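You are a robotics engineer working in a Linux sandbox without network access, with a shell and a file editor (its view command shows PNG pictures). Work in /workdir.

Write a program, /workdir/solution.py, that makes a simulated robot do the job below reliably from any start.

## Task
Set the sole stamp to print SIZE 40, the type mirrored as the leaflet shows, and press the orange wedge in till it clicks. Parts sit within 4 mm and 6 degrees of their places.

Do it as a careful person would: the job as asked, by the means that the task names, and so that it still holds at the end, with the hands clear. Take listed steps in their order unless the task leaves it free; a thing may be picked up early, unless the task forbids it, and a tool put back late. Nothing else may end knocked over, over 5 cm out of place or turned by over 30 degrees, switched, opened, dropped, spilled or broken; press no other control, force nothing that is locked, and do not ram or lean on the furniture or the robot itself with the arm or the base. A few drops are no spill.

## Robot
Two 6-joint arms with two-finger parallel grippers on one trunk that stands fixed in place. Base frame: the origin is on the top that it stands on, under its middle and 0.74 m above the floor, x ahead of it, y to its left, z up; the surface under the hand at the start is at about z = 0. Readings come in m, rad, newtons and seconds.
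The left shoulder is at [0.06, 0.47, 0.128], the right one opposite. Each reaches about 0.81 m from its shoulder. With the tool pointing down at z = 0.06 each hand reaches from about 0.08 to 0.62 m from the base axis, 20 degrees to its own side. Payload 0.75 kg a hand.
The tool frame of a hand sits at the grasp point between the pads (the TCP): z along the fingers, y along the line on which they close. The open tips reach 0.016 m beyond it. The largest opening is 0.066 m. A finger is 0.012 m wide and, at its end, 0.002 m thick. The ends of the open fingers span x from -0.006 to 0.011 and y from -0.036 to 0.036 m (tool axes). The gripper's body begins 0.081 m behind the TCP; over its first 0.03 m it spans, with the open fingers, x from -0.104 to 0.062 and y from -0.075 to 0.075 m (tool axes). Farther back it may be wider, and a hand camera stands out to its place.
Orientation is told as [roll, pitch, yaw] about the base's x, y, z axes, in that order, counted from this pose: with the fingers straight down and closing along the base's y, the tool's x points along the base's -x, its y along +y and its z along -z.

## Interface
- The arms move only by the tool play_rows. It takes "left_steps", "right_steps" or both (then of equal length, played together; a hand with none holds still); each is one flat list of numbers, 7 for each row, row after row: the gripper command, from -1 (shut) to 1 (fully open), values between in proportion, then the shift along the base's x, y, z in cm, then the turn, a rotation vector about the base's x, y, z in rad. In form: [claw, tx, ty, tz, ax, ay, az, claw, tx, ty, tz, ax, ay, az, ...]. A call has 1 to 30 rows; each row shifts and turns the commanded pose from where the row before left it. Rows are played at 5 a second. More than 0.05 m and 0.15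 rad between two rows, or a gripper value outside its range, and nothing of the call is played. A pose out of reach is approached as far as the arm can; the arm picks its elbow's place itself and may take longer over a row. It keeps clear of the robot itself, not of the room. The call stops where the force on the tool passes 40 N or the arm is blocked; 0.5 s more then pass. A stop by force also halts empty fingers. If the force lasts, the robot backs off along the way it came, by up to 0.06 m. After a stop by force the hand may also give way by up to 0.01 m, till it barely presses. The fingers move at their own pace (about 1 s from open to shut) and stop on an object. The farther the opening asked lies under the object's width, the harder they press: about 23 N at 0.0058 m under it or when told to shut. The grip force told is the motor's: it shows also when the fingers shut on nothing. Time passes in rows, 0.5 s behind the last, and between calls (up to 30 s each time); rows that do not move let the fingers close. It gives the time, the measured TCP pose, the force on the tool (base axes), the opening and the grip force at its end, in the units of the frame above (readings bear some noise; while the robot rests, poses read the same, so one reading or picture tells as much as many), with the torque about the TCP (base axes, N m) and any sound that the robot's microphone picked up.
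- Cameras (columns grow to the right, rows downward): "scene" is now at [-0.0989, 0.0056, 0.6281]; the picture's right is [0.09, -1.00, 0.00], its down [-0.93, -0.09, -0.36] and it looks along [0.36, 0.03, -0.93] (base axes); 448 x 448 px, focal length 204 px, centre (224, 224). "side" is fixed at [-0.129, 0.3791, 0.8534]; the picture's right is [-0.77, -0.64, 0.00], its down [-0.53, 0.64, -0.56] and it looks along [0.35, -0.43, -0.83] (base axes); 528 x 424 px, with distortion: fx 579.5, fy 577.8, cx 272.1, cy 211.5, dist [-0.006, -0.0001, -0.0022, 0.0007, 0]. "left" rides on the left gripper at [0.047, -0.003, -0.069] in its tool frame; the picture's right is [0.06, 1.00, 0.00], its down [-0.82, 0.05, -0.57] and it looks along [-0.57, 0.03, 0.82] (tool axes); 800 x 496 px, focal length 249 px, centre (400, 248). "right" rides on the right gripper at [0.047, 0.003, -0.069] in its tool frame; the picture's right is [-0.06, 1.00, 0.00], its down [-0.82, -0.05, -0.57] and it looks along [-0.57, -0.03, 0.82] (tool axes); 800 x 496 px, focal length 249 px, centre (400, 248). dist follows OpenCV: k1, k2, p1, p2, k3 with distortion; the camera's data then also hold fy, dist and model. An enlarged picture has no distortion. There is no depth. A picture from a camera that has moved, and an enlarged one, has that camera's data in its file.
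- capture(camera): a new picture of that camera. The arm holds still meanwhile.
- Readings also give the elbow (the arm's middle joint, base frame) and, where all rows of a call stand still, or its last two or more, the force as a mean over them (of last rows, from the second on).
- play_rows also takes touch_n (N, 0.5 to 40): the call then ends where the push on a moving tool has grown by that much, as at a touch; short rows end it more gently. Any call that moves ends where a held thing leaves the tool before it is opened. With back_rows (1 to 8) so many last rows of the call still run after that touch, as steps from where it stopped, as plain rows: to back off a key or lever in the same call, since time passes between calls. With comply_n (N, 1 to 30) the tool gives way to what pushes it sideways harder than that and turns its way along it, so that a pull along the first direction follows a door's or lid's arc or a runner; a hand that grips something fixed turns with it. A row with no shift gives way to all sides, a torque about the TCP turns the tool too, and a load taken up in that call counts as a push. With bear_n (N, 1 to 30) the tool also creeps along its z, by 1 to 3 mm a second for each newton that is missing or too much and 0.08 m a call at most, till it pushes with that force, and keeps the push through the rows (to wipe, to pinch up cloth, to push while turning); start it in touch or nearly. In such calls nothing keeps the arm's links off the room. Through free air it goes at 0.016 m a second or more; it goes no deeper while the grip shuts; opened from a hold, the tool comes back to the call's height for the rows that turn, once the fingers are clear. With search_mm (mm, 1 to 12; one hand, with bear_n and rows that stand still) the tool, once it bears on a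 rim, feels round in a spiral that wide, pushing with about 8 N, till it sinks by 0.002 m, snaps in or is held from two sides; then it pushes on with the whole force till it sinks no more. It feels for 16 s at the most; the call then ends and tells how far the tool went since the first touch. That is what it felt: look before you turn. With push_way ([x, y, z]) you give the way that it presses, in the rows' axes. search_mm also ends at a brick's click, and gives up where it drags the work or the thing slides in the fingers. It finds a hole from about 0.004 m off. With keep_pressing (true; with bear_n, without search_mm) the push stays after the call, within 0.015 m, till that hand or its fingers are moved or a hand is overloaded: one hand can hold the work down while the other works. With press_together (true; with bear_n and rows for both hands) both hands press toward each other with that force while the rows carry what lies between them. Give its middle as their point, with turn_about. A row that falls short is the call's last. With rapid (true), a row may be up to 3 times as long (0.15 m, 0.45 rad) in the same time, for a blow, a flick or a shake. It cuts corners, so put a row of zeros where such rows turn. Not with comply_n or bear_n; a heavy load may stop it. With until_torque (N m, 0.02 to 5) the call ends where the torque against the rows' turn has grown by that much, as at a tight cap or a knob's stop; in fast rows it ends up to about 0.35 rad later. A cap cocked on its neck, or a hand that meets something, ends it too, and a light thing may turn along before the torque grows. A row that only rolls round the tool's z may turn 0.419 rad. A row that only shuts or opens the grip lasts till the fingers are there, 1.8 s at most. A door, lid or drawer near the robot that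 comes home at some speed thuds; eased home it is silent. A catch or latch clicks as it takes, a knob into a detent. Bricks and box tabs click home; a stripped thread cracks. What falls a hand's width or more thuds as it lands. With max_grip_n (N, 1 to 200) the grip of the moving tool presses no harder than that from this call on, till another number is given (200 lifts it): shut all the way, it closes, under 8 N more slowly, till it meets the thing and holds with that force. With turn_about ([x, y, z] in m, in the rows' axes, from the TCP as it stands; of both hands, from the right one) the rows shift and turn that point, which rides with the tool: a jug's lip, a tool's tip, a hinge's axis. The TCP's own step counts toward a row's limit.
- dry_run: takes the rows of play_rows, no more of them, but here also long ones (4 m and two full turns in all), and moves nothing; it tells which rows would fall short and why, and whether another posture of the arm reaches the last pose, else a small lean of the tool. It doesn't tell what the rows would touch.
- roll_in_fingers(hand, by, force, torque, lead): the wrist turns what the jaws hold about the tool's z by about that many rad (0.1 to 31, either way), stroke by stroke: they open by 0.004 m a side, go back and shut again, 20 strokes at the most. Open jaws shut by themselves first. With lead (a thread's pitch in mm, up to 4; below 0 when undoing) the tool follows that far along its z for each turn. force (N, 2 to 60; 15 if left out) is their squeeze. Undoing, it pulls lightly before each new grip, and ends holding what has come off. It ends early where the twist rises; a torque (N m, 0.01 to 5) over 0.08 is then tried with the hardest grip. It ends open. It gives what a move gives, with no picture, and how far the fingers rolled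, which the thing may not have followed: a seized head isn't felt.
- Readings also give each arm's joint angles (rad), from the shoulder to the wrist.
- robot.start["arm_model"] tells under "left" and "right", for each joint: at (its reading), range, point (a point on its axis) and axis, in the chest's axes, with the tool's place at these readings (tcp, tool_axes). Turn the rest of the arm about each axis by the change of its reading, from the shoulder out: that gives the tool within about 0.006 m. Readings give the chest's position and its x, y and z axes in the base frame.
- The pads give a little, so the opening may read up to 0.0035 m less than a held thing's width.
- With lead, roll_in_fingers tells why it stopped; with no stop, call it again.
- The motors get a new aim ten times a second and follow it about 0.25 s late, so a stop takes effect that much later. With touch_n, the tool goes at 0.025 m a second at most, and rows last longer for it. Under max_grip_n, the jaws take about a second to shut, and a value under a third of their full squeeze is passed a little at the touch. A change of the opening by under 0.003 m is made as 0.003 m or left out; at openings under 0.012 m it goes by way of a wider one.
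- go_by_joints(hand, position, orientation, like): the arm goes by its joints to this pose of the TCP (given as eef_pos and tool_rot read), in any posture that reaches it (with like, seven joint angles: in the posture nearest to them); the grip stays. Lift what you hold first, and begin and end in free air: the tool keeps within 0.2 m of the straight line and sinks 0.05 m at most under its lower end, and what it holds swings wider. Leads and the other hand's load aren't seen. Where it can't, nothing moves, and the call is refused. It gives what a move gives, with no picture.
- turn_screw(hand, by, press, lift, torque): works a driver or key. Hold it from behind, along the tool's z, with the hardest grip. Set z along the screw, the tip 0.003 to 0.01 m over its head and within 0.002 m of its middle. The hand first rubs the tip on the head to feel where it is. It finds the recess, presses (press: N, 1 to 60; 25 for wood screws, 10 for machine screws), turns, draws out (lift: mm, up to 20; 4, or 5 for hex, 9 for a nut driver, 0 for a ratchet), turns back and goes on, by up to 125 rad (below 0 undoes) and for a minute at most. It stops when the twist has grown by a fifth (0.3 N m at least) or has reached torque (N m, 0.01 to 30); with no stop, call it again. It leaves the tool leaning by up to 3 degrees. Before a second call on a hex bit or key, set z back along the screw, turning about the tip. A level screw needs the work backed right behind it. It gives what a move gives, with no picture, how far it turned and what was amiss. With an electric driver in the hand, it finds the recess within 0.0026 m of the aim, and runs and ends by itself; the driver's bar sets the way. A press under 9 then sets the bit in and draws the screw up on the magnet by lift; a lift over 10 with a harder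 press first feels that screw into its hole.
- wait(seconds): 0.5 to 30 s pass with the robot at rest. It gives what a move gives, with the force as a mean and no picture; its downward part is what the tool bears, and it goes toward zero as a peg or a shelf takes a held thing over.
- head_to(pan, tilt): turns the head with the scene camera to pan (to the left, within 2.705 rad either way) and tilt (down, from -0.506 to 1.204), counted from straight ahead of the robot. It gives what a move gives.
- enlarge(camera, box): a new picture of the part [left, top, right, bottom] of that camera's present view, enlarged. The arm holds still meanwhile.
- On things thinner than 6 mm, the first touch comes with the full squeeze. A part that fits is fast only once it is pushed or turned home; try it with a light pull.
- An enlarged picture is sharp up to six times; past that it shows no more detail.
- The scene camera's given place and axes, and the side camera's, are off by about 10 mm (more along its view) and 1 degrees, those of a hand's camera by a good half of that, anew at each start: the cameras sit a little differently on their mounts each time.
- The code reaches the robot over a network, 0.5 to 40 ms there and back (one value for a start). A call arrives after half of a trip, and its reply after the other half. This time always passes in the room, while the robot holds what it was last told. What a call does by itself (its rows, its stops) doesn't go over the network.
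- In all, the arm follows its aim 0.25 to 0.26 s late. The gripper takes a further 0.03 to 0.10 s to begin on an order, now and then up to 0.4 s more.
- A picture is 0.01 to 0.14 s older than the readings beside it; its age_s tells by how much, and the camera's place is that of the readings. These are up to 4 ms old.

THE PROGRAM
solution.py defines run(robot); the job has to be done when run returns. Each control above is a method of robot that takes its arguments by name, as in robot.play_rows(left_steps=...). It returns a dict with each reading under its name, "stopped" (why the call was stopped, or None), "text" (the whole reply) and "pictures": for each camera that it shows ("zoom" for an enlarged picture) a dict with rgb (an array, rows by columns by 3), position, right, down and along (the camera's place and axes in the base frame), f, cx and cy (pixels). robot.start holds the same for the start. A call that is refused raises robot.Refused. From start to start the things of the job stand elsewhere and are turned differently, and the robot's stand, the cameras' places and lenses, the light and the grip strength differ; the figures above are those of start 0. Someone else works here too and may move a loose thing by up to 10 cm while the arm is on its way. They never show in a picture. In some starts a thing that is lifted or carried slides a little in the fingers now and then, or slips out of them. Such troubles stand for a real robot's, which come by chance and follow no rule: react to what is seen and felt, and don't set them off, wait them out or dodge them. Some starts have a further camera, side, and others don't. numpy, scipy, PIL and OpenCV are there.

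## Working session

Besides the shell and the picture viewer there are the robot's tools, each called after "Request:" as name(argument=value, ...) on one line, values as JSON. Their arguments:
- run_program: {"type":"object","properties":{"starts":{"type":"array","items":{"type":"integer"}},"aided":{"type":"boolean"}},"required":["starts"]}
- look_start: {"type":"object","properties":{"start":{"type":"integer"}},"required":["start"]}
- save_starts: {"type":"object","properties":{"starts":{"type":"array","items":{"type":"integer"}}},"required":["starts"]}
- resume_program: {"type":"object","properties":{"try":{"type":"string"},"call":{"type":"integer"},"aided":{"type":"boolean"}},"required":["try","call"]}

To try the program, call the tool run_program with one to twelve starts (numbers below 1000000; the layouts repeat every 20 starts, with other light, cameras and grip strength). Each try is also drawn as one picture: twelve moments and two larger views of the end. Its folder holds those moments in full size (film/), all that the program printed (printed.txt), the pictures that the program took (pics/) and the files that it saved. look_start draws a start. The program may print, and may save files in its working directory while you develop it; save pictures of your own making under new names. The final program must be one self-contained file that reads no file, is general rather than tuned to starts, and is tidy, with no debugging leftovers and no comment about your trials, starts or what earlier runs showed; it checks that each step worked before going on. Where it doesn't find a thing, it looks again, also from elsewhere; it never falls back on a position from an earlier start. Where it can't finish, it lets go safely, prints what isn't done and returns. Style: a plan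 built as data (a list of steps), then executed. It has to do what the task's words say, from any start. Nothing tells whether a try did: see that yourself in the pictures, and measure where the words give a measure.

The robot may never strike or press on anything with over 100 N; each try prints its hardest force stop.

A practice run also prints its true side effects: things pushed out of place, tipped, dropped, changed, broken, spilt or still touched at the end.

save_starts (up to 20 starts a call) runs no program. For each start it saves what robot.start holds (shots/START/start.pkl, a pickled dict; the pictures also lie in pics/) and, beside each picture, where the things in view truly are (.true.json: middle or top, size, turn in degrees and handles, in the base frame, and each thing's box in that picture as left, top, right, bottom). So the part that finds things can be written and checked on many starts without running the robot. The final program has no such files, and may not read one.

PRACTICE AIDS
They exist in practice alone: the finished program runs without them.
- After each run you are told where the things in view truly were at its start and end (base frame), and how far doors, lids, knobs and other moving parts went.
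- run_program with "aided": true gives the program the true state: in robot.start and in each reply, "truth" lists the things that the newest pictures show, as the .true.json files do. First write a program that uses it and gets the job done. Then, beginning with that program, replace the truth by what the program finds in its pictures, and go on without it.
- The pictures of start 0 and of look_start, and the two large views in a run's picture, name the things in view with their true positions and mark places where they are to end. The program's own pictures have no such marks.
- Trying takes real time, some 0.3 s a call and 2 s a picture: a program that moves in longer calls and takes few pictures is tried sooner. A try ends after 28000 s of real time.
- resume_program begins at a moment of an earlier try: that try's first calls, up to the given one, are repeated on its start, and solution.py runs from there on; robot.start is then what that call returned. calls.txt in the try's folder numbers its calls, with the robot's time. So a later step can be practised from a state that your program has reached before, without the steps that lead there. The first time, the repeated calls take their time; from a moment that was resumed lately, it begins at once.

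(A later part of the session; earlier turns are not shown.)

```bash
cd /workdir && cat src/a_geometry.py src/b_models.py src/c_edges.py
```

```text
import itertools
import re
from dataclasses import dataclass, replace

import cv2
import numpy as np
from scipy.optimize import least_squares, linear_sum_assignment
from scipy.spatial import ConvexHull
from scipy.spatial.transform import Rotation

MM = 0.001
DEG = np.pi / 180
X, Y, Z = np.eye(3)


# ---------------------------------------------------------------- rigid poses

def rot(vector):
    return cv2.Rodrigues(np.asarray(vector, float))[0]


def rotvec(R):
    cosine = (R[0, 0] + R[1, 1] + R[2, 2] - 1) / 2
    if cosine < -0.9:
        return Rotation.from_matrix(R[:3, :3]).as_rotvec()
    sines = np.array([R[2, 1] - R[1, 2], R[0, 2] - R[2, 0], R[1, 0] - R[0, 1]]) / 2
    return unit(sines) * np.arctan2(norm(sines), cosine)


def pose(R=None, p=(0, 0, 0)):
    T = np.eye(4)
    if R is not None:
        T[:3, :3] = R
    T[:3, 3] = p
    return T


def level_pose(x, y, z, yaw):
    return pose(rot(Z * yaw), (x, y, z))


def heading(T):
    return float(np.arctan2(T[1, 0], T[0, 0]))


def inv(T):
    return pose(T[:3, :3].T, -T[:3, :3].T @ T[:3, 3])


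def apply(T, points):
    return np.asarray(points) @ T[:3, :3].T + T[:3, 3]


def nudged(T, change):
    """T turned about its own origin by change[3:] and shifted by change[:3]."""
    return pose(rot(change[3:]) @ T[:3, :3], T[:3, 3] + change[:3])


def shifted(T, shift):
    return pose(T[:3, :3], T[:3, 3] + shift)


def difference(A, B):
    """The change for which nudged(B, change) is A."""
    return np.r_[A[:3, 3] - B[:3, 3], rotvec(A[:3, :3] @ B[:3, :3].T)]


def close_to(A, B, shift, turn):
    change = difference(A, B)
    return norm(change[:3]) < shift and norm(change[3:]) < turn


def steps_between(A, B, shift, turn):
    """Poses that lead straight from A to B in steps of less than this shift and this turn."""
    change = difference(B, A)
    count = int(max(norm(change[:3]) / shift, norm(change[3:]) / turn)) + 1
    return [nudged(A, change * (k + 1) / count) for k in range(count)]


def norm(v):
    return float(np.linalg.norm(v))


def unit(v):
    return v / np.maximum(np.linalg.norm(v, axis=-1, keepdims=True), 1e-12)


def angle(a, b):
    return float(np.arccos(np.clip(unit(a) @ unit(b), -1, 1)))


def wrap(a):
    return (a + np.pi) % (2 * np.pi) - np.pi


def turn_onto(a, b):
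    """The shortest rotation that takes direction a to direction b."""
    return rot(unit(np.cross(a, b)) * angle(a, b))


def box_corners(low, high):
    return np.array(list(itertools.product(*zip(low, high))), float)


def directions(vectors):
    """The distinct lines along which these vectors run."""
    kept = []
    for way in unit(vectors):
        if all(abs(way @ other) < 0.9999 for other in kept):
            kept.append(way)
    return np.array(kept)


class Solid:
    """A convex body: its corners, face planes and sharp edges."""

    def __init__(self, points):
        points = np.asarray(points, float)
        hull = ConvexHull(points)
        self.corners = points[hull.vertices]
        self.low, self.high = self.corners.min(axis=0), self.corners.max(axis=0)
        planes = []
        for plane in hull.equations:
            if not any(plane[:3] @ other[:3] > 0.9999 for other in planes):
                planes.append(plane)
        self.planes = np.array(planes)
        on = np.abs(self.heights(self.corners)) < 2e-5
        edges, faces = [], []
        for i, j in itertools.combinations(range(len(self.corners)), 2):
            shared = np.flatnonzero(on[i] & on[j])
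            if len(shared) == 2:
                edges.append(self.corners[[i, j]])
                faces.append(shared)
        self.edges, self.edge_faces = np.array(edges), np.array(faces)
        self.normals = directions(self.planes[:, :3])
        self.ways = directions(self.edges[:, 1] - self.edges[:, 0])

    def heights(self, points):
        return points @ self.planes[:, :3].T + self.planes[:, 3]

    def hides(self, eye, points, margin=0.0):
        """Which points the body, grown by margin, covers as seen from eye."""
        start = self.heights(eye) - margin
        slope = self.heights(points) - margin - start
        with np.errstate(divide="ignore", invalid="ignore"):
            cross = -start / slope
        enter = np.where(slope < 0, cross, -np.inf).max(axis=1)
        leave = np.where(slope >= 0, cross, np.inf).min(axis=1)
        return np.maximum(enter, 0) < np.minimum(leave, 1)


def block(low, high):
    """A box between two corners that are given in mm."""
    return Solid(box_corners(low, high) * MM)


class Placed:
    """A solid at a pose, or swept from there to a second one, that wants a margin round it."""

    def __init__(self, solid, T, margin=0.0, until=None):
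        self.corners = apply(T, solid.corners)
        self.normals, self.ways = solid.normals @ T[:3, :3].T, solid.ways @ T[:3, :3].T
        if until is not None:
            way = unit(until[:3, 3] - T[:3, 3])
            self.corners = np.vstack([self.corners, apply(until, solid.corners)])
            self.normals = np.vstack([self.normals, np.cross(self.ways, way)])
            self.ways = np.vstack([self.ways, way])
        self.margin = margin
        self.low, self.high = self.corners.min(axis=0) - margin, self.corners.max(axis=0) + margin

    def gap(self, other):
        """The widest gap along any separating axis, less both margins."""
        across = np.cross(self.ways[:, None], other.ways[None]).reshape(-1, 3)
        axes = np.vstack([self.normals, other.normals, across])
        axes = unit(axes[np.einsum("ij,ij->i", axes, axes) > 1e-4])
        mine, theirs = self.corners @ axes.T, other.corners @ axes.T
        apart = np.maximum(mine.min(axis=0) - theirs.max(axis=0), theirs.min(axis=0) - mine.max(axis=0))
        return apart.max() - self.margin - other.margin


class Obstacles:
    def __init__(self, bodies):
        self.bodies = list(bodies)
        self.low = np.array([body.low for body in self.bodies])
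        self.high = np.array([body.high for body in self.bodies])

    def clearance(self, movers, enough=12 * MM):
        """The least gap between the movers and the obstacles; any value below zero means a clash."""
        least = enough
        for mover in movers:
            bounds = np.maximum(self.low - mover.high, mover.low - self.high).max(axis=1)
            for k in np.argsort(bounds):
                if bounds[k] >= least or least < 0:
                    break
                least = min(least, mover.gap(self.bodies[k]))
        return least


# ---------------------------------------------------------------- the things of the job
# A model's lines(eye) lists (start, end, outward, cue). The cue weighs the log colour channels
# to a value that falls outward across the edge; it is None where any step will do.

DARK, LIGHT = np.full(3, -0.5), np.full(3, 0.5)
BRASS, ORANGE, BROWN = np.array([-0.5, 1.9, -1.4]), np.array([1.2, -1.2, 0]), np.array([0.8, 0, -0.8])


def rectangle(low, high, height, cue=None):
    """The four edges of a level rectangle."""
    (x0, y0), (x1, y1) = low, high
    corners = np.array([(x0, y0, height), (x1, y0, height), (x1, y1, height), (x0, y1, height)])
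    return [(corners[k], corners[(k + 1) % 4], way, cue) for k, way in enumerate((-Y, X, Y, -X))]


def segment_distance(points, starts, ends):
    """Distances (points, segments) in any number of dimensions."""
    way, offset = ends - starts, points[:, None] - starts
    along = np.clip(np.sum(offset * way, axis=2) / np.maximum(np.sum(way * way, axis=1), 1e-12), 0, 1)
    return np.linalg.norm(offset - along[..., None] * way, axis=2)


class Body(Solid):
    """A convex thing of one colour."""

    def __init__(self, points, cue):
        super().__init__(points)
        self.cue = cue

    def lines(self, eye):
        middles = self.edges.mean(axis=1)
        normals = self.planes[self.edge_faces, :3]
        facing = np.einsum("efc,ec->ef", normals, unit(eye - middles))
        lines = []
        for ends, middle, pair, (one, other) in zip(self.edges, middles, normals, facing):
            if one * other <= 0:
                lines.append((*ends, pair.sum(axis=0), self.cue))
            elif min(one, other) > 0.12 and pair[0] @ pair[1] < 0.9:
                lines.append((*ends, middle, None))
        return lines


class Part(Body):
    """A block about its middle: x runs along the row and z from its tapered foot to its face.

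    Sizes are in mm; strokes are the centre lines of the raised glyph, as seen from above.
    """

    STROKE = 1.2 * MM

    def __init__(self, name, width, strokes=(), two_way=False, height=26, taper=2, inset=(1.4, 1.4),
                 cue=BRASS):
        half = np.array([width, 22, height]) / 2
        foot = box_corners(-half + (*inset, 0), half * (1, 1, -1) - (*inset, 0))
        super().__init__(np.vstack([box_corners(-half + taper * Z, half), foot]) * MM, cue)
        self.name, self.two_way, self.size, self.taper = name, two_way, 2 * half * MM, taper * MM
        self.solids = [block(-half, half)]
        pieces = []
        for stroke in strokes:
            for start, end in itertools.pairwise(np.array([(x, y, half[2] + 0.5) for x, y in stroke])):
                pieces += itertools.pairwise(np.linspace(start, end, int(norm(end - start) / 4) + 2))
        self.strokes = np.array(pieces).reshape(-1, 2, 3) * MM

    def lines(self, eye):
        lines = super().lines(eye)
        sight = unit(eye - self.high * Z)
        if len(self.strokes) and sight[2] > 0.35:
            flat = self.strokes - (self.strokes @ sight)[..., None] * sight
            beside = unit(np.cross(flat[:, 1] - flat[:, 0], sight)) * self.STROKE
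            for side in (beside, -beside):
                nearest = segment_distance(flat.mean(axis=1) + side, flat[:, 0], flat[:, 1]).min(axis=1)
                free = nearest > 0.95 * self.STROKE
                lines += [(*(ends + way), way, DARK) for ends, way in zip(self.strokes[free], side[free])]
        return lines


def half_turned(points):
    """A stroke that goes on as its own image after half a turn."""
    return points + [(-x, -y) for x, y in points[::-1]]


OVAL = [(4.3 * np.sin(a), 7.9 * np.cos(a)) for a in np.linspace(0, 2 * np.pi, 15)]
PARTS = {part.name: part for part in (
    Part("0", 15, [OVAL], True),
    Part("4", 19, [[(-3.5, -8), (-3.5, 8), (6.7, -3.1), (-6.7, -3.1)]]),
    Part("E", 14, [[(-4.1, 8), (4, 8), (4, -8), (-4.1, -8)], [(-2.5, 0), (4, 0)]]),
    Part("Z", 17, [half_turned([(5.6, 8), (-5.6, 8)])], True),
    Part("I", 11, [[(0, 8), (0, -8)], [(-2, 8), (2, 8)], [(-2, -8), (2, -8)]], True),
    Part("S", 16, [half_turned([(-4.2, 5.7), (-2.5, 7.4), (0, 8), (2.6, 7.4), (4.5, 5.4), (4.6, 2.8),
                                (2.2, 0.5)])], True),
    Part("7", 12, [[(3.1, 8), (-3.1, 8), (0.8, -8)]]),
    Part("L", 13, [[(3.7, 8), (3.7, -8), (-3.7, -8)]]),
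    Part("R", 18, [[(6.2, -8), (6.2, 8), (0, 8), (-3.2, 7.2), (-5.1, 5.2), (-5.1, 2.8), (-3.2, 0.8),
                    (0, 0), (6.2, 0)], [(0, 0), (-6, -8)]]),
    Part("3", 20, [[(6.4, 5.9), (3.5, 7.5), (0, 7.9), (-3.7, 7.1), (-6, 5.1), (-6.1, 3), (-3.8, 0.8),
                    (0.7, 0), (-4, -0.9), (-6.3, -3), (-6.2, -5.2), (-3.7, -7.2), (0, -7.9),
                    (3.6, -7.5), (6.7, -5.9)]]),
    Part("spacer", 10, two_way=True, height=23, cue=None),
    Part("wedge", 16, two_way=True, height=34, taper=11, inset=(3.2, 1.2), cue=ORANGE),
)}
TYPE = ("0", "4", "spacer", "E", "Z", "I", "S")
ROW = (*TYPE, "wedge")


class Holder:
    """The origin lies in the middle of the slot's mouth; the row runs along x and reads upright to y."""

    height = 28 * MM
    slot = np.array([60.7, 11.75, 12.0]) * MM
    strip = block((-60, -29, 0), (60, -24, 0.5))
    body = Body(box_corners((-85, -32, -26), (85, 32, 0)) * MM, DARK)
    tab = block((-30, 32, -26), (30, 62, -8))
    solids = [block((-85, -32, -28), (85, -11.75, 0)), block((-85, 11.75, -28), (85, 32, 0)),
              block((-85, -12, -28), (-60.7, 12, 0)), block((60.7, -12, -28), (85, 12, 0)),
              block((-61, -12, -28), (61, 12, -12)), tab]

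    def lines(self, eye):
        lines = [line for line in self.body.lines(eye)
                 if not (eye[1] > 0 and max(line[0][2], line[1][2]) < -0.01 and min(line[0][1], line[1][1]) > 0)]
        lines += rectangle(self.strip.low[:2], self.strip.high[:2], self.strip.high[2], 0.5 * BRASS)
        for start, end, way, _ in rectangle(-self.slot[:2], self.slot[:2], 0):
            lines.append((start, end, way, DARK if unit(eye - start) @ way < -0.05 else None))
        return lines


class Board(Body):
    """The origin lies in the middle of its top."""

    height = 8 * MM

    def __init__(self):
        super().__init__(box_corners((-90, -85, -8), (90, 85, 0)) * MM, BROWN)
        self.solids = [self]


class Leaflet:
    """A sheet that leans back toward y from its foot, in the middle of which the origin lies."""

    height = 0.0
    corners = np.array([(-210, 0, 7), (210, 0, 7), (210, 149, 265), (-210, 149, 265)]) * MM
    solids = [Solid(np.vstack([corners, corners * (1, 1, 0)]))]

    def lines(self, eye):
        return [(self.corners[k - 1], self.corners[k], way, None) for k, way in enumerate((-X, -Y, X, Z))]


class Fingers:
    """The tips of both fingers at one opening, in the tool frame."""

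    def __init__(self, gap):
        self.edges = []
        for side in (1, -1):
            near, far = (np.array([x, side * (gap / 2 / MM - 0.15), 15.9]) for x in (9, -1))
            outer = near + (0, side * 1.57, 0)
            for start, end, outward in ((near, outer, (1, 0, 1)), (near, far, (0, -side, 1)),
                                        (far, far + (-10.8, side * 3, -30), (-1, -0.3 * side, 0)),
                                        (outer, outer + (4.4, side * 9.85, -22), (1, side, 1))):
                self.edges.append((start * MM, end * MM, np.array(outward, float), DARK))

    def lines(self, eye):
        return self.edges


def finger(side):
    """The lower and the upper half of a shut finger."""
    tip, middle = box_corners((-1, 0, 16), (9, 1.7, 16)), box_corners((-12, 0, -14), (15, 15, -14))
    root = np.vstack([box_corners((-31, 0, -45), (28, 29, -45)), box_corners((-24, 0, -78), (22, 29, -78))])
    return [Solid(np.vstack(halves) * (1, side, 1) * MM) for halves in ((tip, middle), (middle, root))]


def slab(outline, half_width):
    """A plate along y with this outline in (x, z); in mm."""
    return Solid(np.array([(x, y, z) for x, z in outline for y in (-half_width, half_width)]) * MM)


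def drum(y, radius, height):
    """An upright cylinder round a shoulder's axis; in mm."""
    return Solid(np.array([(60 + radius * np.cos(a), y + radius * np.sin(a), z)
                           for a in np.arange(15, 360, 30) * DEG for z in (0, height)]) * MM)


HOLDER, BOARD, LEAFLET = Holder(), Board(), Leaflet()
TABLE = block((-2000, -2000, -100), (2000, 2000, 0))
TRUNK = [block((-55, -55, 0), (55, 55, 50)),
         Solid(np.vstack([box_corners((-30, -30, 0), (30, 30, 0)),
                          box_corners((-150, -60, 650), (-40, 60, 650))]) * MM)]
ARM_BASES = [drum(y, *size) for y in (-470, 470) for size in ((102, 82), (55, 150))]
ROBOT = Obstacles([Placed(solid, np.eye(4), 6 * MM) for solid in TRUNK]
                  + [Placed(solid, np.eye(4), 20 * MM) for solid in ARM_BASES])
FINGERS = {side: finger(side) for side in (1, -1)}
FINGERTIP, TIP_HALF_WIDTH = np.array([4, 0, 16]) * MM, 5 * MM
HAND_BODY = [block((-25, -78, -102), (25, 78, -76)),
             slab([(45, -68), (63, -80), (63, -96), (20, -96), (20, -80)], 15),
             slab([(-100, -97), (-117, -120), (-75, -141), (-30, -136), (-30, -116)], 25),
             block((-42, -42, -235), (42, 42, -100))]
FOREARM = block((-35, -35, 0), (35, 35, 300))


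# ---------------------------------------------------------------- fitting models to pictures

def camera_pose(picture):
    axes = np.column_stack([picture["right"], picture["down"], picture["along"]])
    return pose(Rotation.from_matrix(axes).as_matrix(), picture["position"])


class Shot:
    """A picture with its pinhole camera, and the bodies that may cover parts of it."""

    def __init__(self, picture, camera=None, covers=()):
        self.camera = camera_pose(picture) if camera is None else camera
        self.covers = list(covers)
        self.f = float(picture["f"])
        self.centre = np.array([picture["cx"], picture["cy"]], float) - 0.5
        self.rgb = cv2.GaussianBlur(np.asarray(picture["rgb"], np.float32), (0, 0), 0.7)
        self.log = np.log(self.rgb + 8)
        self.size = np.array(self.rgb.shape[1::-1])

    @property
    def eye(self):
        return self.camera[:3, 3]

    def project(self, points):
        local = (np.asarray(points) - self.eye) @ self.camera[:3, :3]
        return local[..., :2] / np.maximum(local[..., 2:], 1e-3) * self.f + self.centre

    def rays(self, pixels):
        flat = (np.asarray(pixels, float) - self.centre) / self.f
        return np.concatenate([flat, np.ones_like(flat[..., :1])], axis=-1) @ self.camera[:3, :3].T

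    def on_level(self, pixels, height):
        rays = self.rays(pixels)
        return self.eye + rays * (height - self.eye[2]) / np.minimum(rays[..., 2:], -1e-3)

    def scale_at(self, point):
        """Pixels to a metre at that point."""
        return self.f / max((point - self.eye) @ self.camera[:3, 2], 1e-3)

    def inside(self, pixels, border=3):
        return np.all((pixels > border) & (pixels < self.size - 1 - border), axis=-1)

    def silhouette(self, solids, T, grow=0.0):
        """The mask of what these solids cover, grown by so many metres."""
        mask = np.zeros(self.size[::-1], np.uint8)
        width = int(2 * grow * self.scale_at(T[:3, 3]) + 0.5)
        for solid in solids:
            pixels = np.clip(self.project(apply(T, solid.corners)), -1e4, 1e4)
            hull = cv2.convexHull(np.round(16 * pixels).astype(np.int32))
            cv2.fillConvexPoly(mask, hull, 1, shift=4)
            if width:
                cv2.polylines(mask, [hull], True, 1, min(width, 200), shift=4)
        return mask > 0

    def shows(self, points, others=()):
        seen = self.inside(self.project(points))
        for solid, T, margin in self.covers + list(others):
            back = inv(T)
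            seen &= ~solid.hides(apply(back, self.eye), apply(back, points), margin)
        return seen


def enlarged(robot, name, lens, camera, point, zoom, covers=()):
    """An enlarged shot round a point; lens is any whole picture of that camera."""
    local = apply(inv(camera), point)
    size = np.array(np.shape(lens["rgb"])[1::-1])
    half = size / (2 * zoom)
    middle = np.clip(local[:2] / local[2] * lens["f"] + (lens["cx"], lens["cy"]), half, size - half)
    reply = robot.enlarge(camera=name, box=[float(v) for v in (*(middle - half), *(middle + half))])
    return Shot(reply["pictures"]["zoom"], camera, covers)


def sample(image, pixels):
    """Values of an image at a two-dimensional array of pixels."""
    return cv2.remap(image, pixels.astype(np.float32), None, cv2.INTER_LINEAR,
                     borderMode=cv2.BORDER_REPLICATE)


class Outline:
    """Points along those edges of a model that a shot shows."""

    def __init__(self, shot, model, T, others=(), count=260):
        lines = model.lines(apply(inv(T), shot.eye))
        ends = np.array([line[:2] for line in lines])
        lengths = np.linalg.norm(np.diff(shot.project(apply(T, ends)), axis=1)[:, 0], axis=1)
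        lengths = np.minimum(lengths, 900)
        numbers = np.maximum((lengths / max(lengths.sum() / count, 2.0)).astype(int), lengths > 5)
        line = np.repeat(np.arange(len(lines)), numbers)
        along = np.concatenate([(np.arange(n) + 1) / (n + 1) for n in numbers])
        points = ends[line, 0] + (ends[line, 1] - ends[line, 0]) * along[:, None]
        self.expected = len(points)
        keep = shot.shows(apply(T, points), others) if len(points) else np.zeros(0, bool)
        self.line, self.points = line[keep], points[keep]
        self.tangents = unit(ends[:, 1] - ends[:, 0])[self.line]
        self.outward = np.array([item[2] for item in lines], float)[self.line]
        self.cues = np.array([(0, 0, 0) if item[3] is None else item[3] for item in lines],
                             np.float32)[self.line]
        self.shot = shot

    def pixels(self, T):
        """The points in the picture, and the outward normals of their edges."""
        def place(points):
            return self.shot.project(apply(T, points))
        at = place(self.points)
        way = unit(place(self.points + 1e-4 * self.tangents) - at)
        normals = np.column_stack([-way[:, 1], way[:, 0]])
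        flip = np.sum(normals * (place(self.points + 1e-4 * self.outward) - at), axis=1) < 0
        return at, np.where(flip[:, None], -normals, normals)

    def strength(self, steps):
        """From 0 to 1: how well colour steps (points, any, 3) agree with the cues."""
        cued = -np.einsum("nsc,nc->ns", steps, self.cues)
        value = np.where(self.cues.any(axis=1)[:, None], cued, np.linalg.norm(steps, axis=2))
        return np.maximum(value, 0) / (np.maximum(value, 0) + 0.12)

    def trace(self, T, reach):
        """Where each point's edge lies in the picture, within reach pixels of the model's."""
        at, normals = self.pixels(T)
        offsets = np.arange(-int(reach) - 3, int(reach) + 4, dtype=float)
        grid = at[:, None] + normals[:, None] * offsets[None, :, None]
        sideways = np.column_stack([normals[:, 1], -normals[:, 0]])[:, None]
        spread = 2.0 if np.ptp(at, axis=0).max() > 90 else 1.0
        profile = sum(sample(self.shot.rgb, grid + k * spread * sideways) for k in (-1, 0, 1)) / 3
        slope = profile[:, 2:] - profile[:, :-2]
        logs = np.log(profile + 8)
        strength = self.strength(logs[:, 2:] - logs[:, :-2])
        sharp = np.linalg.norm(slope, axis=2)
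        peak = (sharp[:, 1:-1] >= sharp[:, 2:]) & (sharp[:, 1:-1] > sharp[:, :-2])
        strength = np.maximum.reduce([strength[:, 1:-1], strength[:, 2:], strength[:, :-2]]) * peak
        offsets = offsets[2:-2]
        best = np.argmax(strength ** 2 * np.exp(-(offsets / reach) ** 2), axis=1)
        rows = np.arange(len(at))
        before, top, after = (sharp[rows, best + k] for k in range(3))
        fine = np.clip(0.5 * (before - after) / np.minimum(before - 2 * top + after, -1e-6), -1, 1)
        return at + normals * (offsets[best] + fine)[:, None], normals, strength[rows, best]


@dataclass
class Fit:
    T: np.ndarray
    support: float = 0.0
    seen: float = 0.0
    stretch: float = 1.0
    covariance: np.ndarray = None


def stiffness(shift, turn):
    """The weights of a prior with these spreads (each one value or three, in base axes)."""
    return np.diag(1 / np.r_[np.broadcast_to(shift, 3), np.broadcast_to(turn, 3)])


def stretched(T, factor):
    return T @ np.diag([factor, 1, 1, 1])


def refine(shot, model, T, prior, reaches=(6, 4, 3, 2, 2), others=(), stretchy=False, anchor=None):
    """Move a model from T on, held to anchor by the prior, till its edges lie on the picture's."""
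    anchor = T if anchor is None else anchor
    factor = 1.0
    hold = np.zeros((7, 7))
    hold[:6, :6], hold[6, 6] = prior.T @ prior, 1 / (0.25 if stretchy else 1e-5) ** 2
    for reach in reaches:
        outline = Outline(shot, model, T, others)
        if len(outline.points) < 12:
            return Fit(T)
        targets, normals, strength = outline.trace(stretched(T, factor), reach)
        trust = np.clip((strength - 0.2) / 0.4, 0, 1) / np.sqrt(np.bincount(outline.line)[outline.line])
        for _ in range(3):
            points = apply(stretched(T, factor), outline.points)
            local = (points - shot.eye) @ shot.camera[:3, :3]
            miss = np.sum((shot.project(points) - targets) * normals, axis=1)
            inward = -np.sum(normals * local[:, :2], axis=1) / local[:, 2]
            pull = np.column_stack([normals, inward]) * shot.f / local[:, 2:] @ shot.camera[:3, :3].T
            J = np.column_stack([pull, np.cross(points - T[:3, 3], pull),
                                 pull @ T[:3, 0] * outline.points[:, 0]])
            weight = trust / (1 + (miss / (0.3 * reach)) ** 2) ** 2 / 0.5 ** 2
            normal = J.T @ (J * weight[:, None]) + hold
            away = np.r_[difference(T, anchor), factor - 1]
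            step = -np.linalg.solve(normal, J.T @ (weight * miss) + hold @ away)
            T, factor = nudged(T, step[:6]), factor + step[6]
    miss = np.sum((outline.pixels(stretched(T, factor))[0] - targets) * normals, axis=1)
    tolerance = max(0.7, 0.12 * MM * shot.scale_at(T[:3, 3]))
    found = np.clip((strength - 0.15) / 0.25, 0, 1) * np.exp(-0.5 * (miss / tolerance) ** 2)
    return Fit(T, float(found.mean()), len(found) / outline.expected, factor, np.linalg.inv(normal)[:6, :6])


def sweep(shot, model, T, radius, turn, zoom, others=(), keep=3):
    """The poses near T, up to radius aside, at which a model's edges meet most colour steps."""
    outline = Outline(shot, model, T, others, count=130)
    if len(outline.points) < 12:
        return []
    at, normals = outline.pixels(T)
    span = radius * shot.scale_at(T[:3, 3])
    extent = np.ptp(at, axis=0).max() / 2
    cell = max(1.5, span / 16, extent / 70)
    blurred = cv2.GaussianBlur(shot.log, (0, 0), 0.6 * cell)
    ticks = np.arange(-np.ceil(span / cell), np.ceil(span / cell) + 1) * cell
    shifts = np.stack(np.meshgrid(ticks, ticks), axis=-1).reshape(-1, 2)
    middle = apply(T, outline.points.mean(axis=0))
    sight = middle - shot.eye

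    def steps_of(limit):
        n = min(int(limit * extent / (2 * cell) + 0.5), 2)
        return np.linspace(-limit, limit, 2 * n + 1) if n else [0.0]

    found = []
    for spin, farther in itertools.product(steps_of(turn), steps_of(zoom)):
        moved = pose(rot(unit(sight) * spin), middle + sight * farther) @ pose(p=-middle) @ T
        at, normals = outline.pixels(moved)
        grid = at[:, None] + shifts[None]
        step = cell * normals[:, None]
        strength = outline.strength(sample(blurred, grid + step) - sample(blurred, grid - step))
        score = (strength ** 2).mean(axis=0).reshape(len(ticks), -1).astype(np.float32)
        peaks = np.flatnonzero(score == cv2.dilate(score, np.ones((3, 3))))
        found += [(score.flat[k], shifts[k], moved) for k in peaks]
    chosen = []
    for _, shift, moved in sorted(found, key=lambda item: -item[0]):
        if all(norm(shift - other) > 2.5 * cell for other, _ in chosen):
            chosen.append((shift, moved))
            if len(chosen) == keep:
                break
    centre = shot.project(middle)
    return [(pose(turn_onto(sight, shot.rays(centre + shift)), shot.eye) @ pose(p=-shot.eye) @ moved, cell)
            for shift, moved in chosen]


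def locate(shot, model, T, prior, radius, turn=3 * DEG, zoom=0.04, others=(), keep=3):
    """The best fit of a model that is expected within radius of T."""
    best = Fit(T)
    for start, cell in sweep(shot, model, T, radius, turn, zoom, others, keep):
        wide = max(3.0 * cell, 5)
        fit = refine(shot, model, start, prior, (wide, wide, 0.6 * wide, 0.3 * wide + 1.5, 2.5, 2),
                     others, anchor=T)
        if fit.support > best.support:
            best = fit
        if best.support > 0.8:
            break
    return best
```

```bash
cd /workdir && cat src/d_arm.py src/e_landmarks.py
```

```text
# ---------------------------------------------------------------- the arms

class Trouble(Exception):
    """Something did not go as expected; the step that meets it looks again and tries anew."""


def turn(axis, a):
    """A rotation about the y (1) or z (2) axis."""
    c, s = np.cos(a), np.sin(a)
    return np.array([[c, 0, s], [0, 1, 0], [-s, 0, c]] if axis == 1 else [[c, -s, 0], [s, c, 0], [0, 0, 1]])


FINGERS_DOWN = np.diag([-1.0, 1.0, -1.0])


class Linkage:
    """The geometry of one arm, with the errors of its joint readings and of its camera's mount.

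    The joints are: base, shoulder, elbow, forearm roll, wrist pitch, tool roll.
    """

    UPPER_ARM, FOREARM, HAND = np.array([0.05955, 0, 0.3]), 0.3, 0.1997
    LOW = np.array([-2.9, -1.7, 0.55, -2.2, 0.25, -3.0])
    HIGH = np.array([2.9, 1.17, 2.9, 2.2, 2.14, 3.0])
    ERROR_SPREAD = np.r_[0.012, 0.012, 0.012, 0.04, 0.04, 0.04, 0.012, 0.012, [0.006] * 3, [0.012] * 3]

    def __init__(self, shoulder):
        self.shoulder = shoulder
        self.errors = np.zeros(len(self.ERROR_SPREAD))
        self.nominal_mount = np.eye(4)

    def frames(self, q):
        """The poses of the forearm, from the elbow on, and of the tool."""
        upper = turn(2, q[0]) @ turn(1, q[1])
        fore = upper @ turn(1, q[2])
        hand = fore @ turn(2, q[3]) @ turn(1, q[4]) @ turn(2, q[5])
        elbow = self.shoulder + upper @ self.UPPER_ARM
        return pose(fore, elbow), pose(hand, elbow + fore[:, 2] * self.FOREARM + hand[:, 2] * self.HAND)

    def nominal_joints(self, T):
        wrist = T[:3, 3] - T[:3, 2] * self.HAND - self.shoulder
        length, crank = norm(self.UPPER_ARM), np.arctan2(self.UPPER_ARM[0], self.UPPER_ARM[2])
        cosine = (wrist @ wrist - length ** 2 - self.FOREARM ** 2) / (2 * length * self.FOREARM)
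        bend = np.arccos(np.clip(cosine, -1, 1))
        base = np.arctan2(wrist[1], wrist[0])
        lift = (np.arctan2(np.hypot(*wrist[:2]), wrist[2]) - crank
                - np.arctan2(self.FOREARM * np.sin(bend), length + self.FOREARM * np.cos(bend)))
        M = (turn(2, base) @ turn(1, lift + bend + crank)).T @ T[:3, :3]
        return np.array([base, lift, bend + crank, np.arctan2(M[1, 2], M[0, 2]),
                         np.arccos(np.clip(M[2, 2], -1, 1)), np.arctan2(M[2, 1], -M[2, 0])])

    def levers(self, q):
        """How far out the weight hangs from the shoulder and from the elbow."""
        fore = self.FOREARM * np.sin(q[1] + q[2])
        return np.array([1.23 * (turn(1, q[1]) @ self.UPPER_ARM)[0] + fore, fore])

    def misreading(self, q, errors):
        return errors[:6] + np.r_[0, errors[6:8] * self.levers(q), 0, 0, 0]

    def tool(self, q, errors=None):
        """Where the tool truly is when the joints read q."""
        return self.frames(q + self.misreading(q, self.errors if errors is None else errors))[1]

    def camera(self, q, errors):
        return self.tool(q, errors) @ nudged(self.nominal_mount, errors[8:])

    def joints(self, T, spare=0.0):
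        """The readings at which the tool truly is at T, or None if that is not within reach."""
        q = self.nominal_joints(T)
        q = q - self.misreading(q, self.errors)
        return q if np.all(q > self.LOW + spare) and np.all(q < self.HIGH - spare) else None

    def line(self, start, goal, step):
        """The joint readings, row by row, of a straight move of the tool, or None if that is out of reach."""
        path = [self.joints(T, -0.04) for T in steps_between(start, goal, step, 0.06)]
        return None if any(q is None for q in path) else path

    def swing(self, start, goal):
        """The joint readings, row by row, of an eased move straight through joint space."""
        for count in itertools.count(int(np.abs(goal - start).max() / 0.11) + 2):
            ease = np.linspace(0, 1, count + 1)
            ease -= 0.1 * np.sin(2 * np.pi * ease)
            path = [start + (goal - start) * share for share in ease]
            if all(close_to(a, b, 0.03, 0.11) for a, b in itertools.pairwise(map(self.tool, path))):
                return path[1:]


def finger_solids(T, gap):
    return [(solid, shifted(T, T[:3, 1] * side * gap / 2)) for side in FINGERS for solid in FINGERS[side]]


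class Arm(Linkage):
    """Moves one arm, leading each joint's aim by its sag and its friction, and takes its pictures."""

    WIDEST = 66 * MM
    SLACK = np.array([4.7, 11.0, 8.0, 1.5, 3.0, 6.5]) * 1e-3
    STILL = np.array([0.8, 1.2, 1.2, 2.5, 2.5, 3.0]) * 1e-3
    SCATTER = np.array([1.2, 2.5, 3.0, 2.0, 5.0, 2.0]) * 1e-3
    STIFFNESS = np.array([50, 230, 200, 12, 37, 12])

    def __init__(self, robot, side):
        start = robot.start
        super().__init__(np.array(start["chest position"]) + start["arm_model"][side]["point"][1])
        self.robot, self.side = robot, side
        self.home = pose(FINGERS_DOWN, self.shoulder * (1, 0.9, 0) + (0.16, 0, 0.28))
        self.read(start)
        self.lens = start["pictures"][side]
        self.nominal_mount = inv(self.frames(self.q)[1]) @ camera_pose(self.lens)
        self.opening, self.held_width, self.clicks, self.caution = self.WIDEST, None, 0, 0.0
        self.aim, self.aim_known = self.frames(self.q - self.sag(self.q))[1], True
        self.lag = np.column_stack([np.zeros(6), self.SLACK])
        self.lag_variance = np.array([np.diag([0.01, 0.3 * slack]) ** 2 for slack in self.SLACK])

    def read(self, reply):
        R = Rotation.from_euler("xyz", reply[self.side + "_tool_rot"]).as_matrix() @ FINGERS_DOWN
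        self.q = self.nominal_joints(pose(R, reply[self.side + "_eef_pos"]))
        self.gap, self.force = reply[self.side + "_finger_gap"], reply[self.side + "_ft_force"]
        self.reply = reply

    @property
    def T(self):
        return self.tool(self.q)

    def sag(self, q):
        return np.r_[0, (0.043, 0.022) * self.levers(q), 0, 0, 0]

    def play(self, aims):
        """Command these tool poses, one to a row."""
        aims = [T for ends in itertools.pairwise([self.aim, *aims]) for T in steps_between(*ends, 0.048, 0.145)]
        for first in range(0, len(aims), 30):
            rows, batch = [], aims[first:first + 30]
            for before, after in itertools.pairwise([self.aim, *batch]):
                step = difference(after, before)
                rows += [2 * self.opening / self.WIDEST - 1, *(100 * step[:3]), *step[3:]]
            self.read(self.robot.play_rows(**{self.side + "_steps": [float(v) for v in rows]}))
            self.aim = batch[-1]
            self.clicks += bool(re.search("heard:.*(snap|click)", self.reply["text"]))
            if self.reply["stopped"]:
                self.aim, self.aim_known = self.frames(self.q)[1], False
                raise Trouble(f"the {self.side} arm stopped: {self.reply['stopped']}")
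            if self.held_width and not -4.5 * MM < self.gap - self.held_width < 2 * MM:
                raise Trouble(f"the {self.side} fingers do not hold their load as they should")
            if f"{self.side} hand out of reach" in self.reply["text"]:
                self.caution = min(self.caution + 4 * MM, 10 * MM)
                raise Trouble(f"the {self.side} arm fell short of its aim")

    def push(self, force):
        """Press the fingertips down so much harder; each joint gets its share, so that they do not swerve."""
        tips = [apply(self.tool(self.q + 1e-4 * change), FINGERTIP)[2] for change in np.eye(6)]
        lead = force * (apply(self.T, FINGERTIP)[2] - tips) / 1e-4 / self.STIFFNESS
        aim = self.nominal_joints(self.aim)
        self.play([self.frames(aim + share * lead)[1] for share in (0.35, 0.7, 1, 1, 1)])

    def back_off(self, height):
        """Draw the fingertips up to a height; this shows the commanded pose again after a stop."""
        start = self.q
        height = max(height, apply(self.T, FINGERTIP)[2] + 15 * MM)
        for _ in range(3):
            rise = height - apply(self.T, FINGERTIP)[2]
            if rise > 3 * MM:
                self.play([shifted(self.aim, step * Z) for step in np.arange(8 * MM, rise + 20 * MM, 8 * MM)])
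        sense = np.sign(self.q - start) * (np.abs(self.q - start) > 2 * self.STILL)
        self.aim = self.frames(self.q - self.sag(self.q) + self.lag[:, 0] + self.lag[:, 1] * sense)[1]
        self.aim_known = True
        self.lag_variance[:, 0, 0] += 0.005 ** 2

    def follow(self, path, free=True):
        """Go through these joint readings; in free air, learn from the end how the joints lag."""
        start, reached, sense, aims = self.q, self.q, np.zeros(6), []
        for q in path:
            moves = np.abs(q - reached) > np.where(sense * (q - reached) > 0, 0, self.STILL)
            sense = np.where(moves, np.sign(q - reached), sense)
            reached = np.where(moves, q, reached)
            aims.append(reached - self.sag(q) + self.lag[:, 0] + self.lag[:, 1] * sense)
        self.play([self.frames(aim)[1] for aim in aims])
        if free:
            self.learn(aims[-1] + self.sag(self.q) - self.q, sense, self.q - start)

    def learn(self, lags, sense, moved):
        """A Kalman step for each joint: it lags by a bias plus its slack in the way that it went."""
        self.lag_variance[:, 0, 0] += (0.012 * min(norm(moved), 1)) ** 2 + 0.0005 ** 2
        for j, (lag, P) in enumerate(zip(self.lag, self.lag_variance)):
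            H = np.array([1, sense[j]])
            surprise = np.clip(lags[j] - H @ lag, -0.025, 0.025)
            if sense[j] and (moved[j] * sense[j] > 2 * self.STILL[j] or surprise * sense[j] > 0):
                gain = P @ H / (H @ P @ H + self.SCATTER[j] ** 2)
                lag += gain * surprise
                P -= np.outer(gain, H @ P)
        self.lag[:, 1] = np.clip(self.lag[:, 1], 0.3 * self.SLACK, 2.2 * self.SLACK)

    def glide(self, goal, step=6 * MM, free=True):
        """Move the tool along a straight line."""
        path = self.line(self.T, goal, step)
        if path is None:
            raise Trouble(f"the {self.side} arm cannot reach along its way")
        self.follow(path + path[-1:], free)

    def settle(self, goal, sideways=1 * MM, upward=1.5 * MM, tries=3):
        """Glide to a pose, and again while the tool is farther from it than this."""
        for _ in range(tries):
            miss = self.miss(goal)
            if norm(miss[:2]) < sideways and abs(miss[2]) < upward and norm(miss[3:]) < 1.5 * DEG:
                break
            self.glide(goal)

    def miss(self, goal):
        return difference(self.T @ pose(p=FINGERTIP), goal @ pose(p=FINGERTIP))

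    def open_to(self, opening, held_width=None):
        """Move the fingers; with held_width, every move from here on checks that they hold something so wide."""
        self.opening, self.held_width = min(opening, self.WIDEST), held_width
        self.play([self.aim] * 2)

    def look(self, point, zoom):
        """A picture of the hand's camera, enlarged round a point, with the fingers as its covers."""
        covers = [(solid, T, 0.7 * MM) for solid, T in finger_solids(self.T, self.gap)]
        return enlarged(self.robot, self.side, self.lens, self.camera(self.q, self.errors), point, zoom, covers)


class Head:
    """The scene camera, turned to the work, with the errors of its given pose."""

    ERROR_SPREAD = np.r_[[0.012] * 3, [1 * DEG] * 3]
    q = None

    def __init__(self, robot):
        self.robot = robot
        robot.head_to(pan=0.0, tilt=1.0)
        self.lens = robot.capture(camera="scene")["pictures"]["scene"]
        self.errors = np.zeros(6)

    def camera(self, q, errors):
        return nudged(camera_pose(self.lens), errors)

    def look(self, point, half_angle):
        zoom = np.clip(np.shape(self.lens["rgb"])[0] / (2 * half_angle * self.lens["f"]), 1, 6)
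        return enlarged(self.robot, "scene", self.lens, self.camera(None, self.errors), point, zoom)


# ---------------------------------------------------------------- colours and landmarks

def hues(shot):
    """Masks of what is brass, orange, brown and dark grey in a shot."""
    level = shot.log.mean(axis=2)
    pale = (np.ptp(shot.log, axis=2) < 0.3) & (level > np.percentile(level, 60))
    white = np.median(shot.log[pale], axis=0) if pale.mean() > 0.02 else np.full(3, level.max())
    red, green, blue = cv2.GaussianBlur(shot.log - white, (0, 0), 0.7).transpose(2, 0, 1)
    orange = red - green > 0.46
    brass = ~orange & (green - blue > 0.22 + 0.8 * (red - green))
    brown = ~orange & ~brass & (red - blue > 0.27)
    table_level = max(0, np.median(green[brown]) + 0.8) if brown.mean() > 0.3 else 0
    grey = (red - blue < 0.2) & (green < table_level - 0.36)
    return {"brass": brass, "orange": orange, "brown": brown, "grey": grey}


def morph(mask, operation, width):
    size = 2 * int(width / 2) + 1
    kernel = cv2.getStructuringElement(cv2.MORPH_ELLIPSE, (size, size))
    return cv2.morphologyEx(mask.astype(np.uint8), operation, kernel) > 0


def slabs(shot, mask, height, size):
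    """Level poses, turned every way that fits, of the blobs that are about as large as this rectangle."""
    scale = shot.scale_at(shot.on_level(shot.centre, 0))
    mask = morph(morph(mask, cv2.MORPH_CLOSE, 0.012 * scale), cv2.MORPH_OPEN, 0.02 * scale)
    for contour in cv2.findContours(mask.astype(np.uint8), cv2.RETR_LIST, cv2.CHAIN_APPROX_NONE)[0]:
        middle, sides, degrees = cv2.minAreaRect(shot.on_level(contour[:, 0], height)[:, :2].astype(np.float32))
        for quarter in range(4):
            if np.abs(np.roll(sides, quarter) - size).max() < 0.04:
                yield level_pose(*middle, height, (degrees + 90 * quarter) * DEG)


LEVEL_PRIOR = stiffness((0.03, 0.03, 0.015), (1.5 * DEG, 1.5 * DEG, 10 * DEG))


def find_slabs(shot, model, mask, size):
    """The fits of a holder or a board in a shot, best first."""
    fits = [locate(shot, model, T, LEVEL_PRIOR, 0.025, 8 * DEG)
            for T in slabs(shot, mask, model.height, size)]
    kept = []
    for fit in sorted(fits, key=lambda fit: -fit.support):
        if fit.support > 0.5 and all(norm(fit.T[:2, 3] - other.T[:2, 3]) > 0.05 for other in kept):
            kept.append(fit)
    return kept


def find_leaflet(shot):
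    """The leaflet's fit, from a search of the table's far half for its outline."""
    blurred = cv2.GaussianBlur(shot.log.mean(axis=2), (0, 0), 2)
    slope = np.dstack([cv2.Sobel(blurred, cv2.CV_32F, *order) / 8 for order in ((1, 0), (0, 1))])
    places = np.mgrid[0.2:0.65:0.008, -0.3:0.3:0.008, 0:1].reshape(3, -1).T
    outline = Outline(shot, LEAFLET, level_pose(0.4, 0, 0, -90 * DEG), count=60)
    starts = []
    for yaw in np.arange(-125, -54, 2.5) * DEG:
        normals = outline.pixels(level_pose(0.4, 0, 0, yaw))[1]
        points = outline.points @ rot(Z * yaw).T
        steps = np.abs(np.einsum("psc,sc->ps", sample(slope, shot.project(places[:, None] + points)), normals))
        scores = (steps / (steps + 0.03)).mean(axis=1)
        starts.append((scores.max(), level_pose(*places[scores.argmax()], yaw)))
    fits = [refine(shot, LEAFLET, T, LEVEL_PRIOR, (8, 6, 4, 3, 2))
            for _, T in sorted(starts, key=lambda start: -start[0])[:4]]
    return max(fits, key=lambda fit: fit.support)
```

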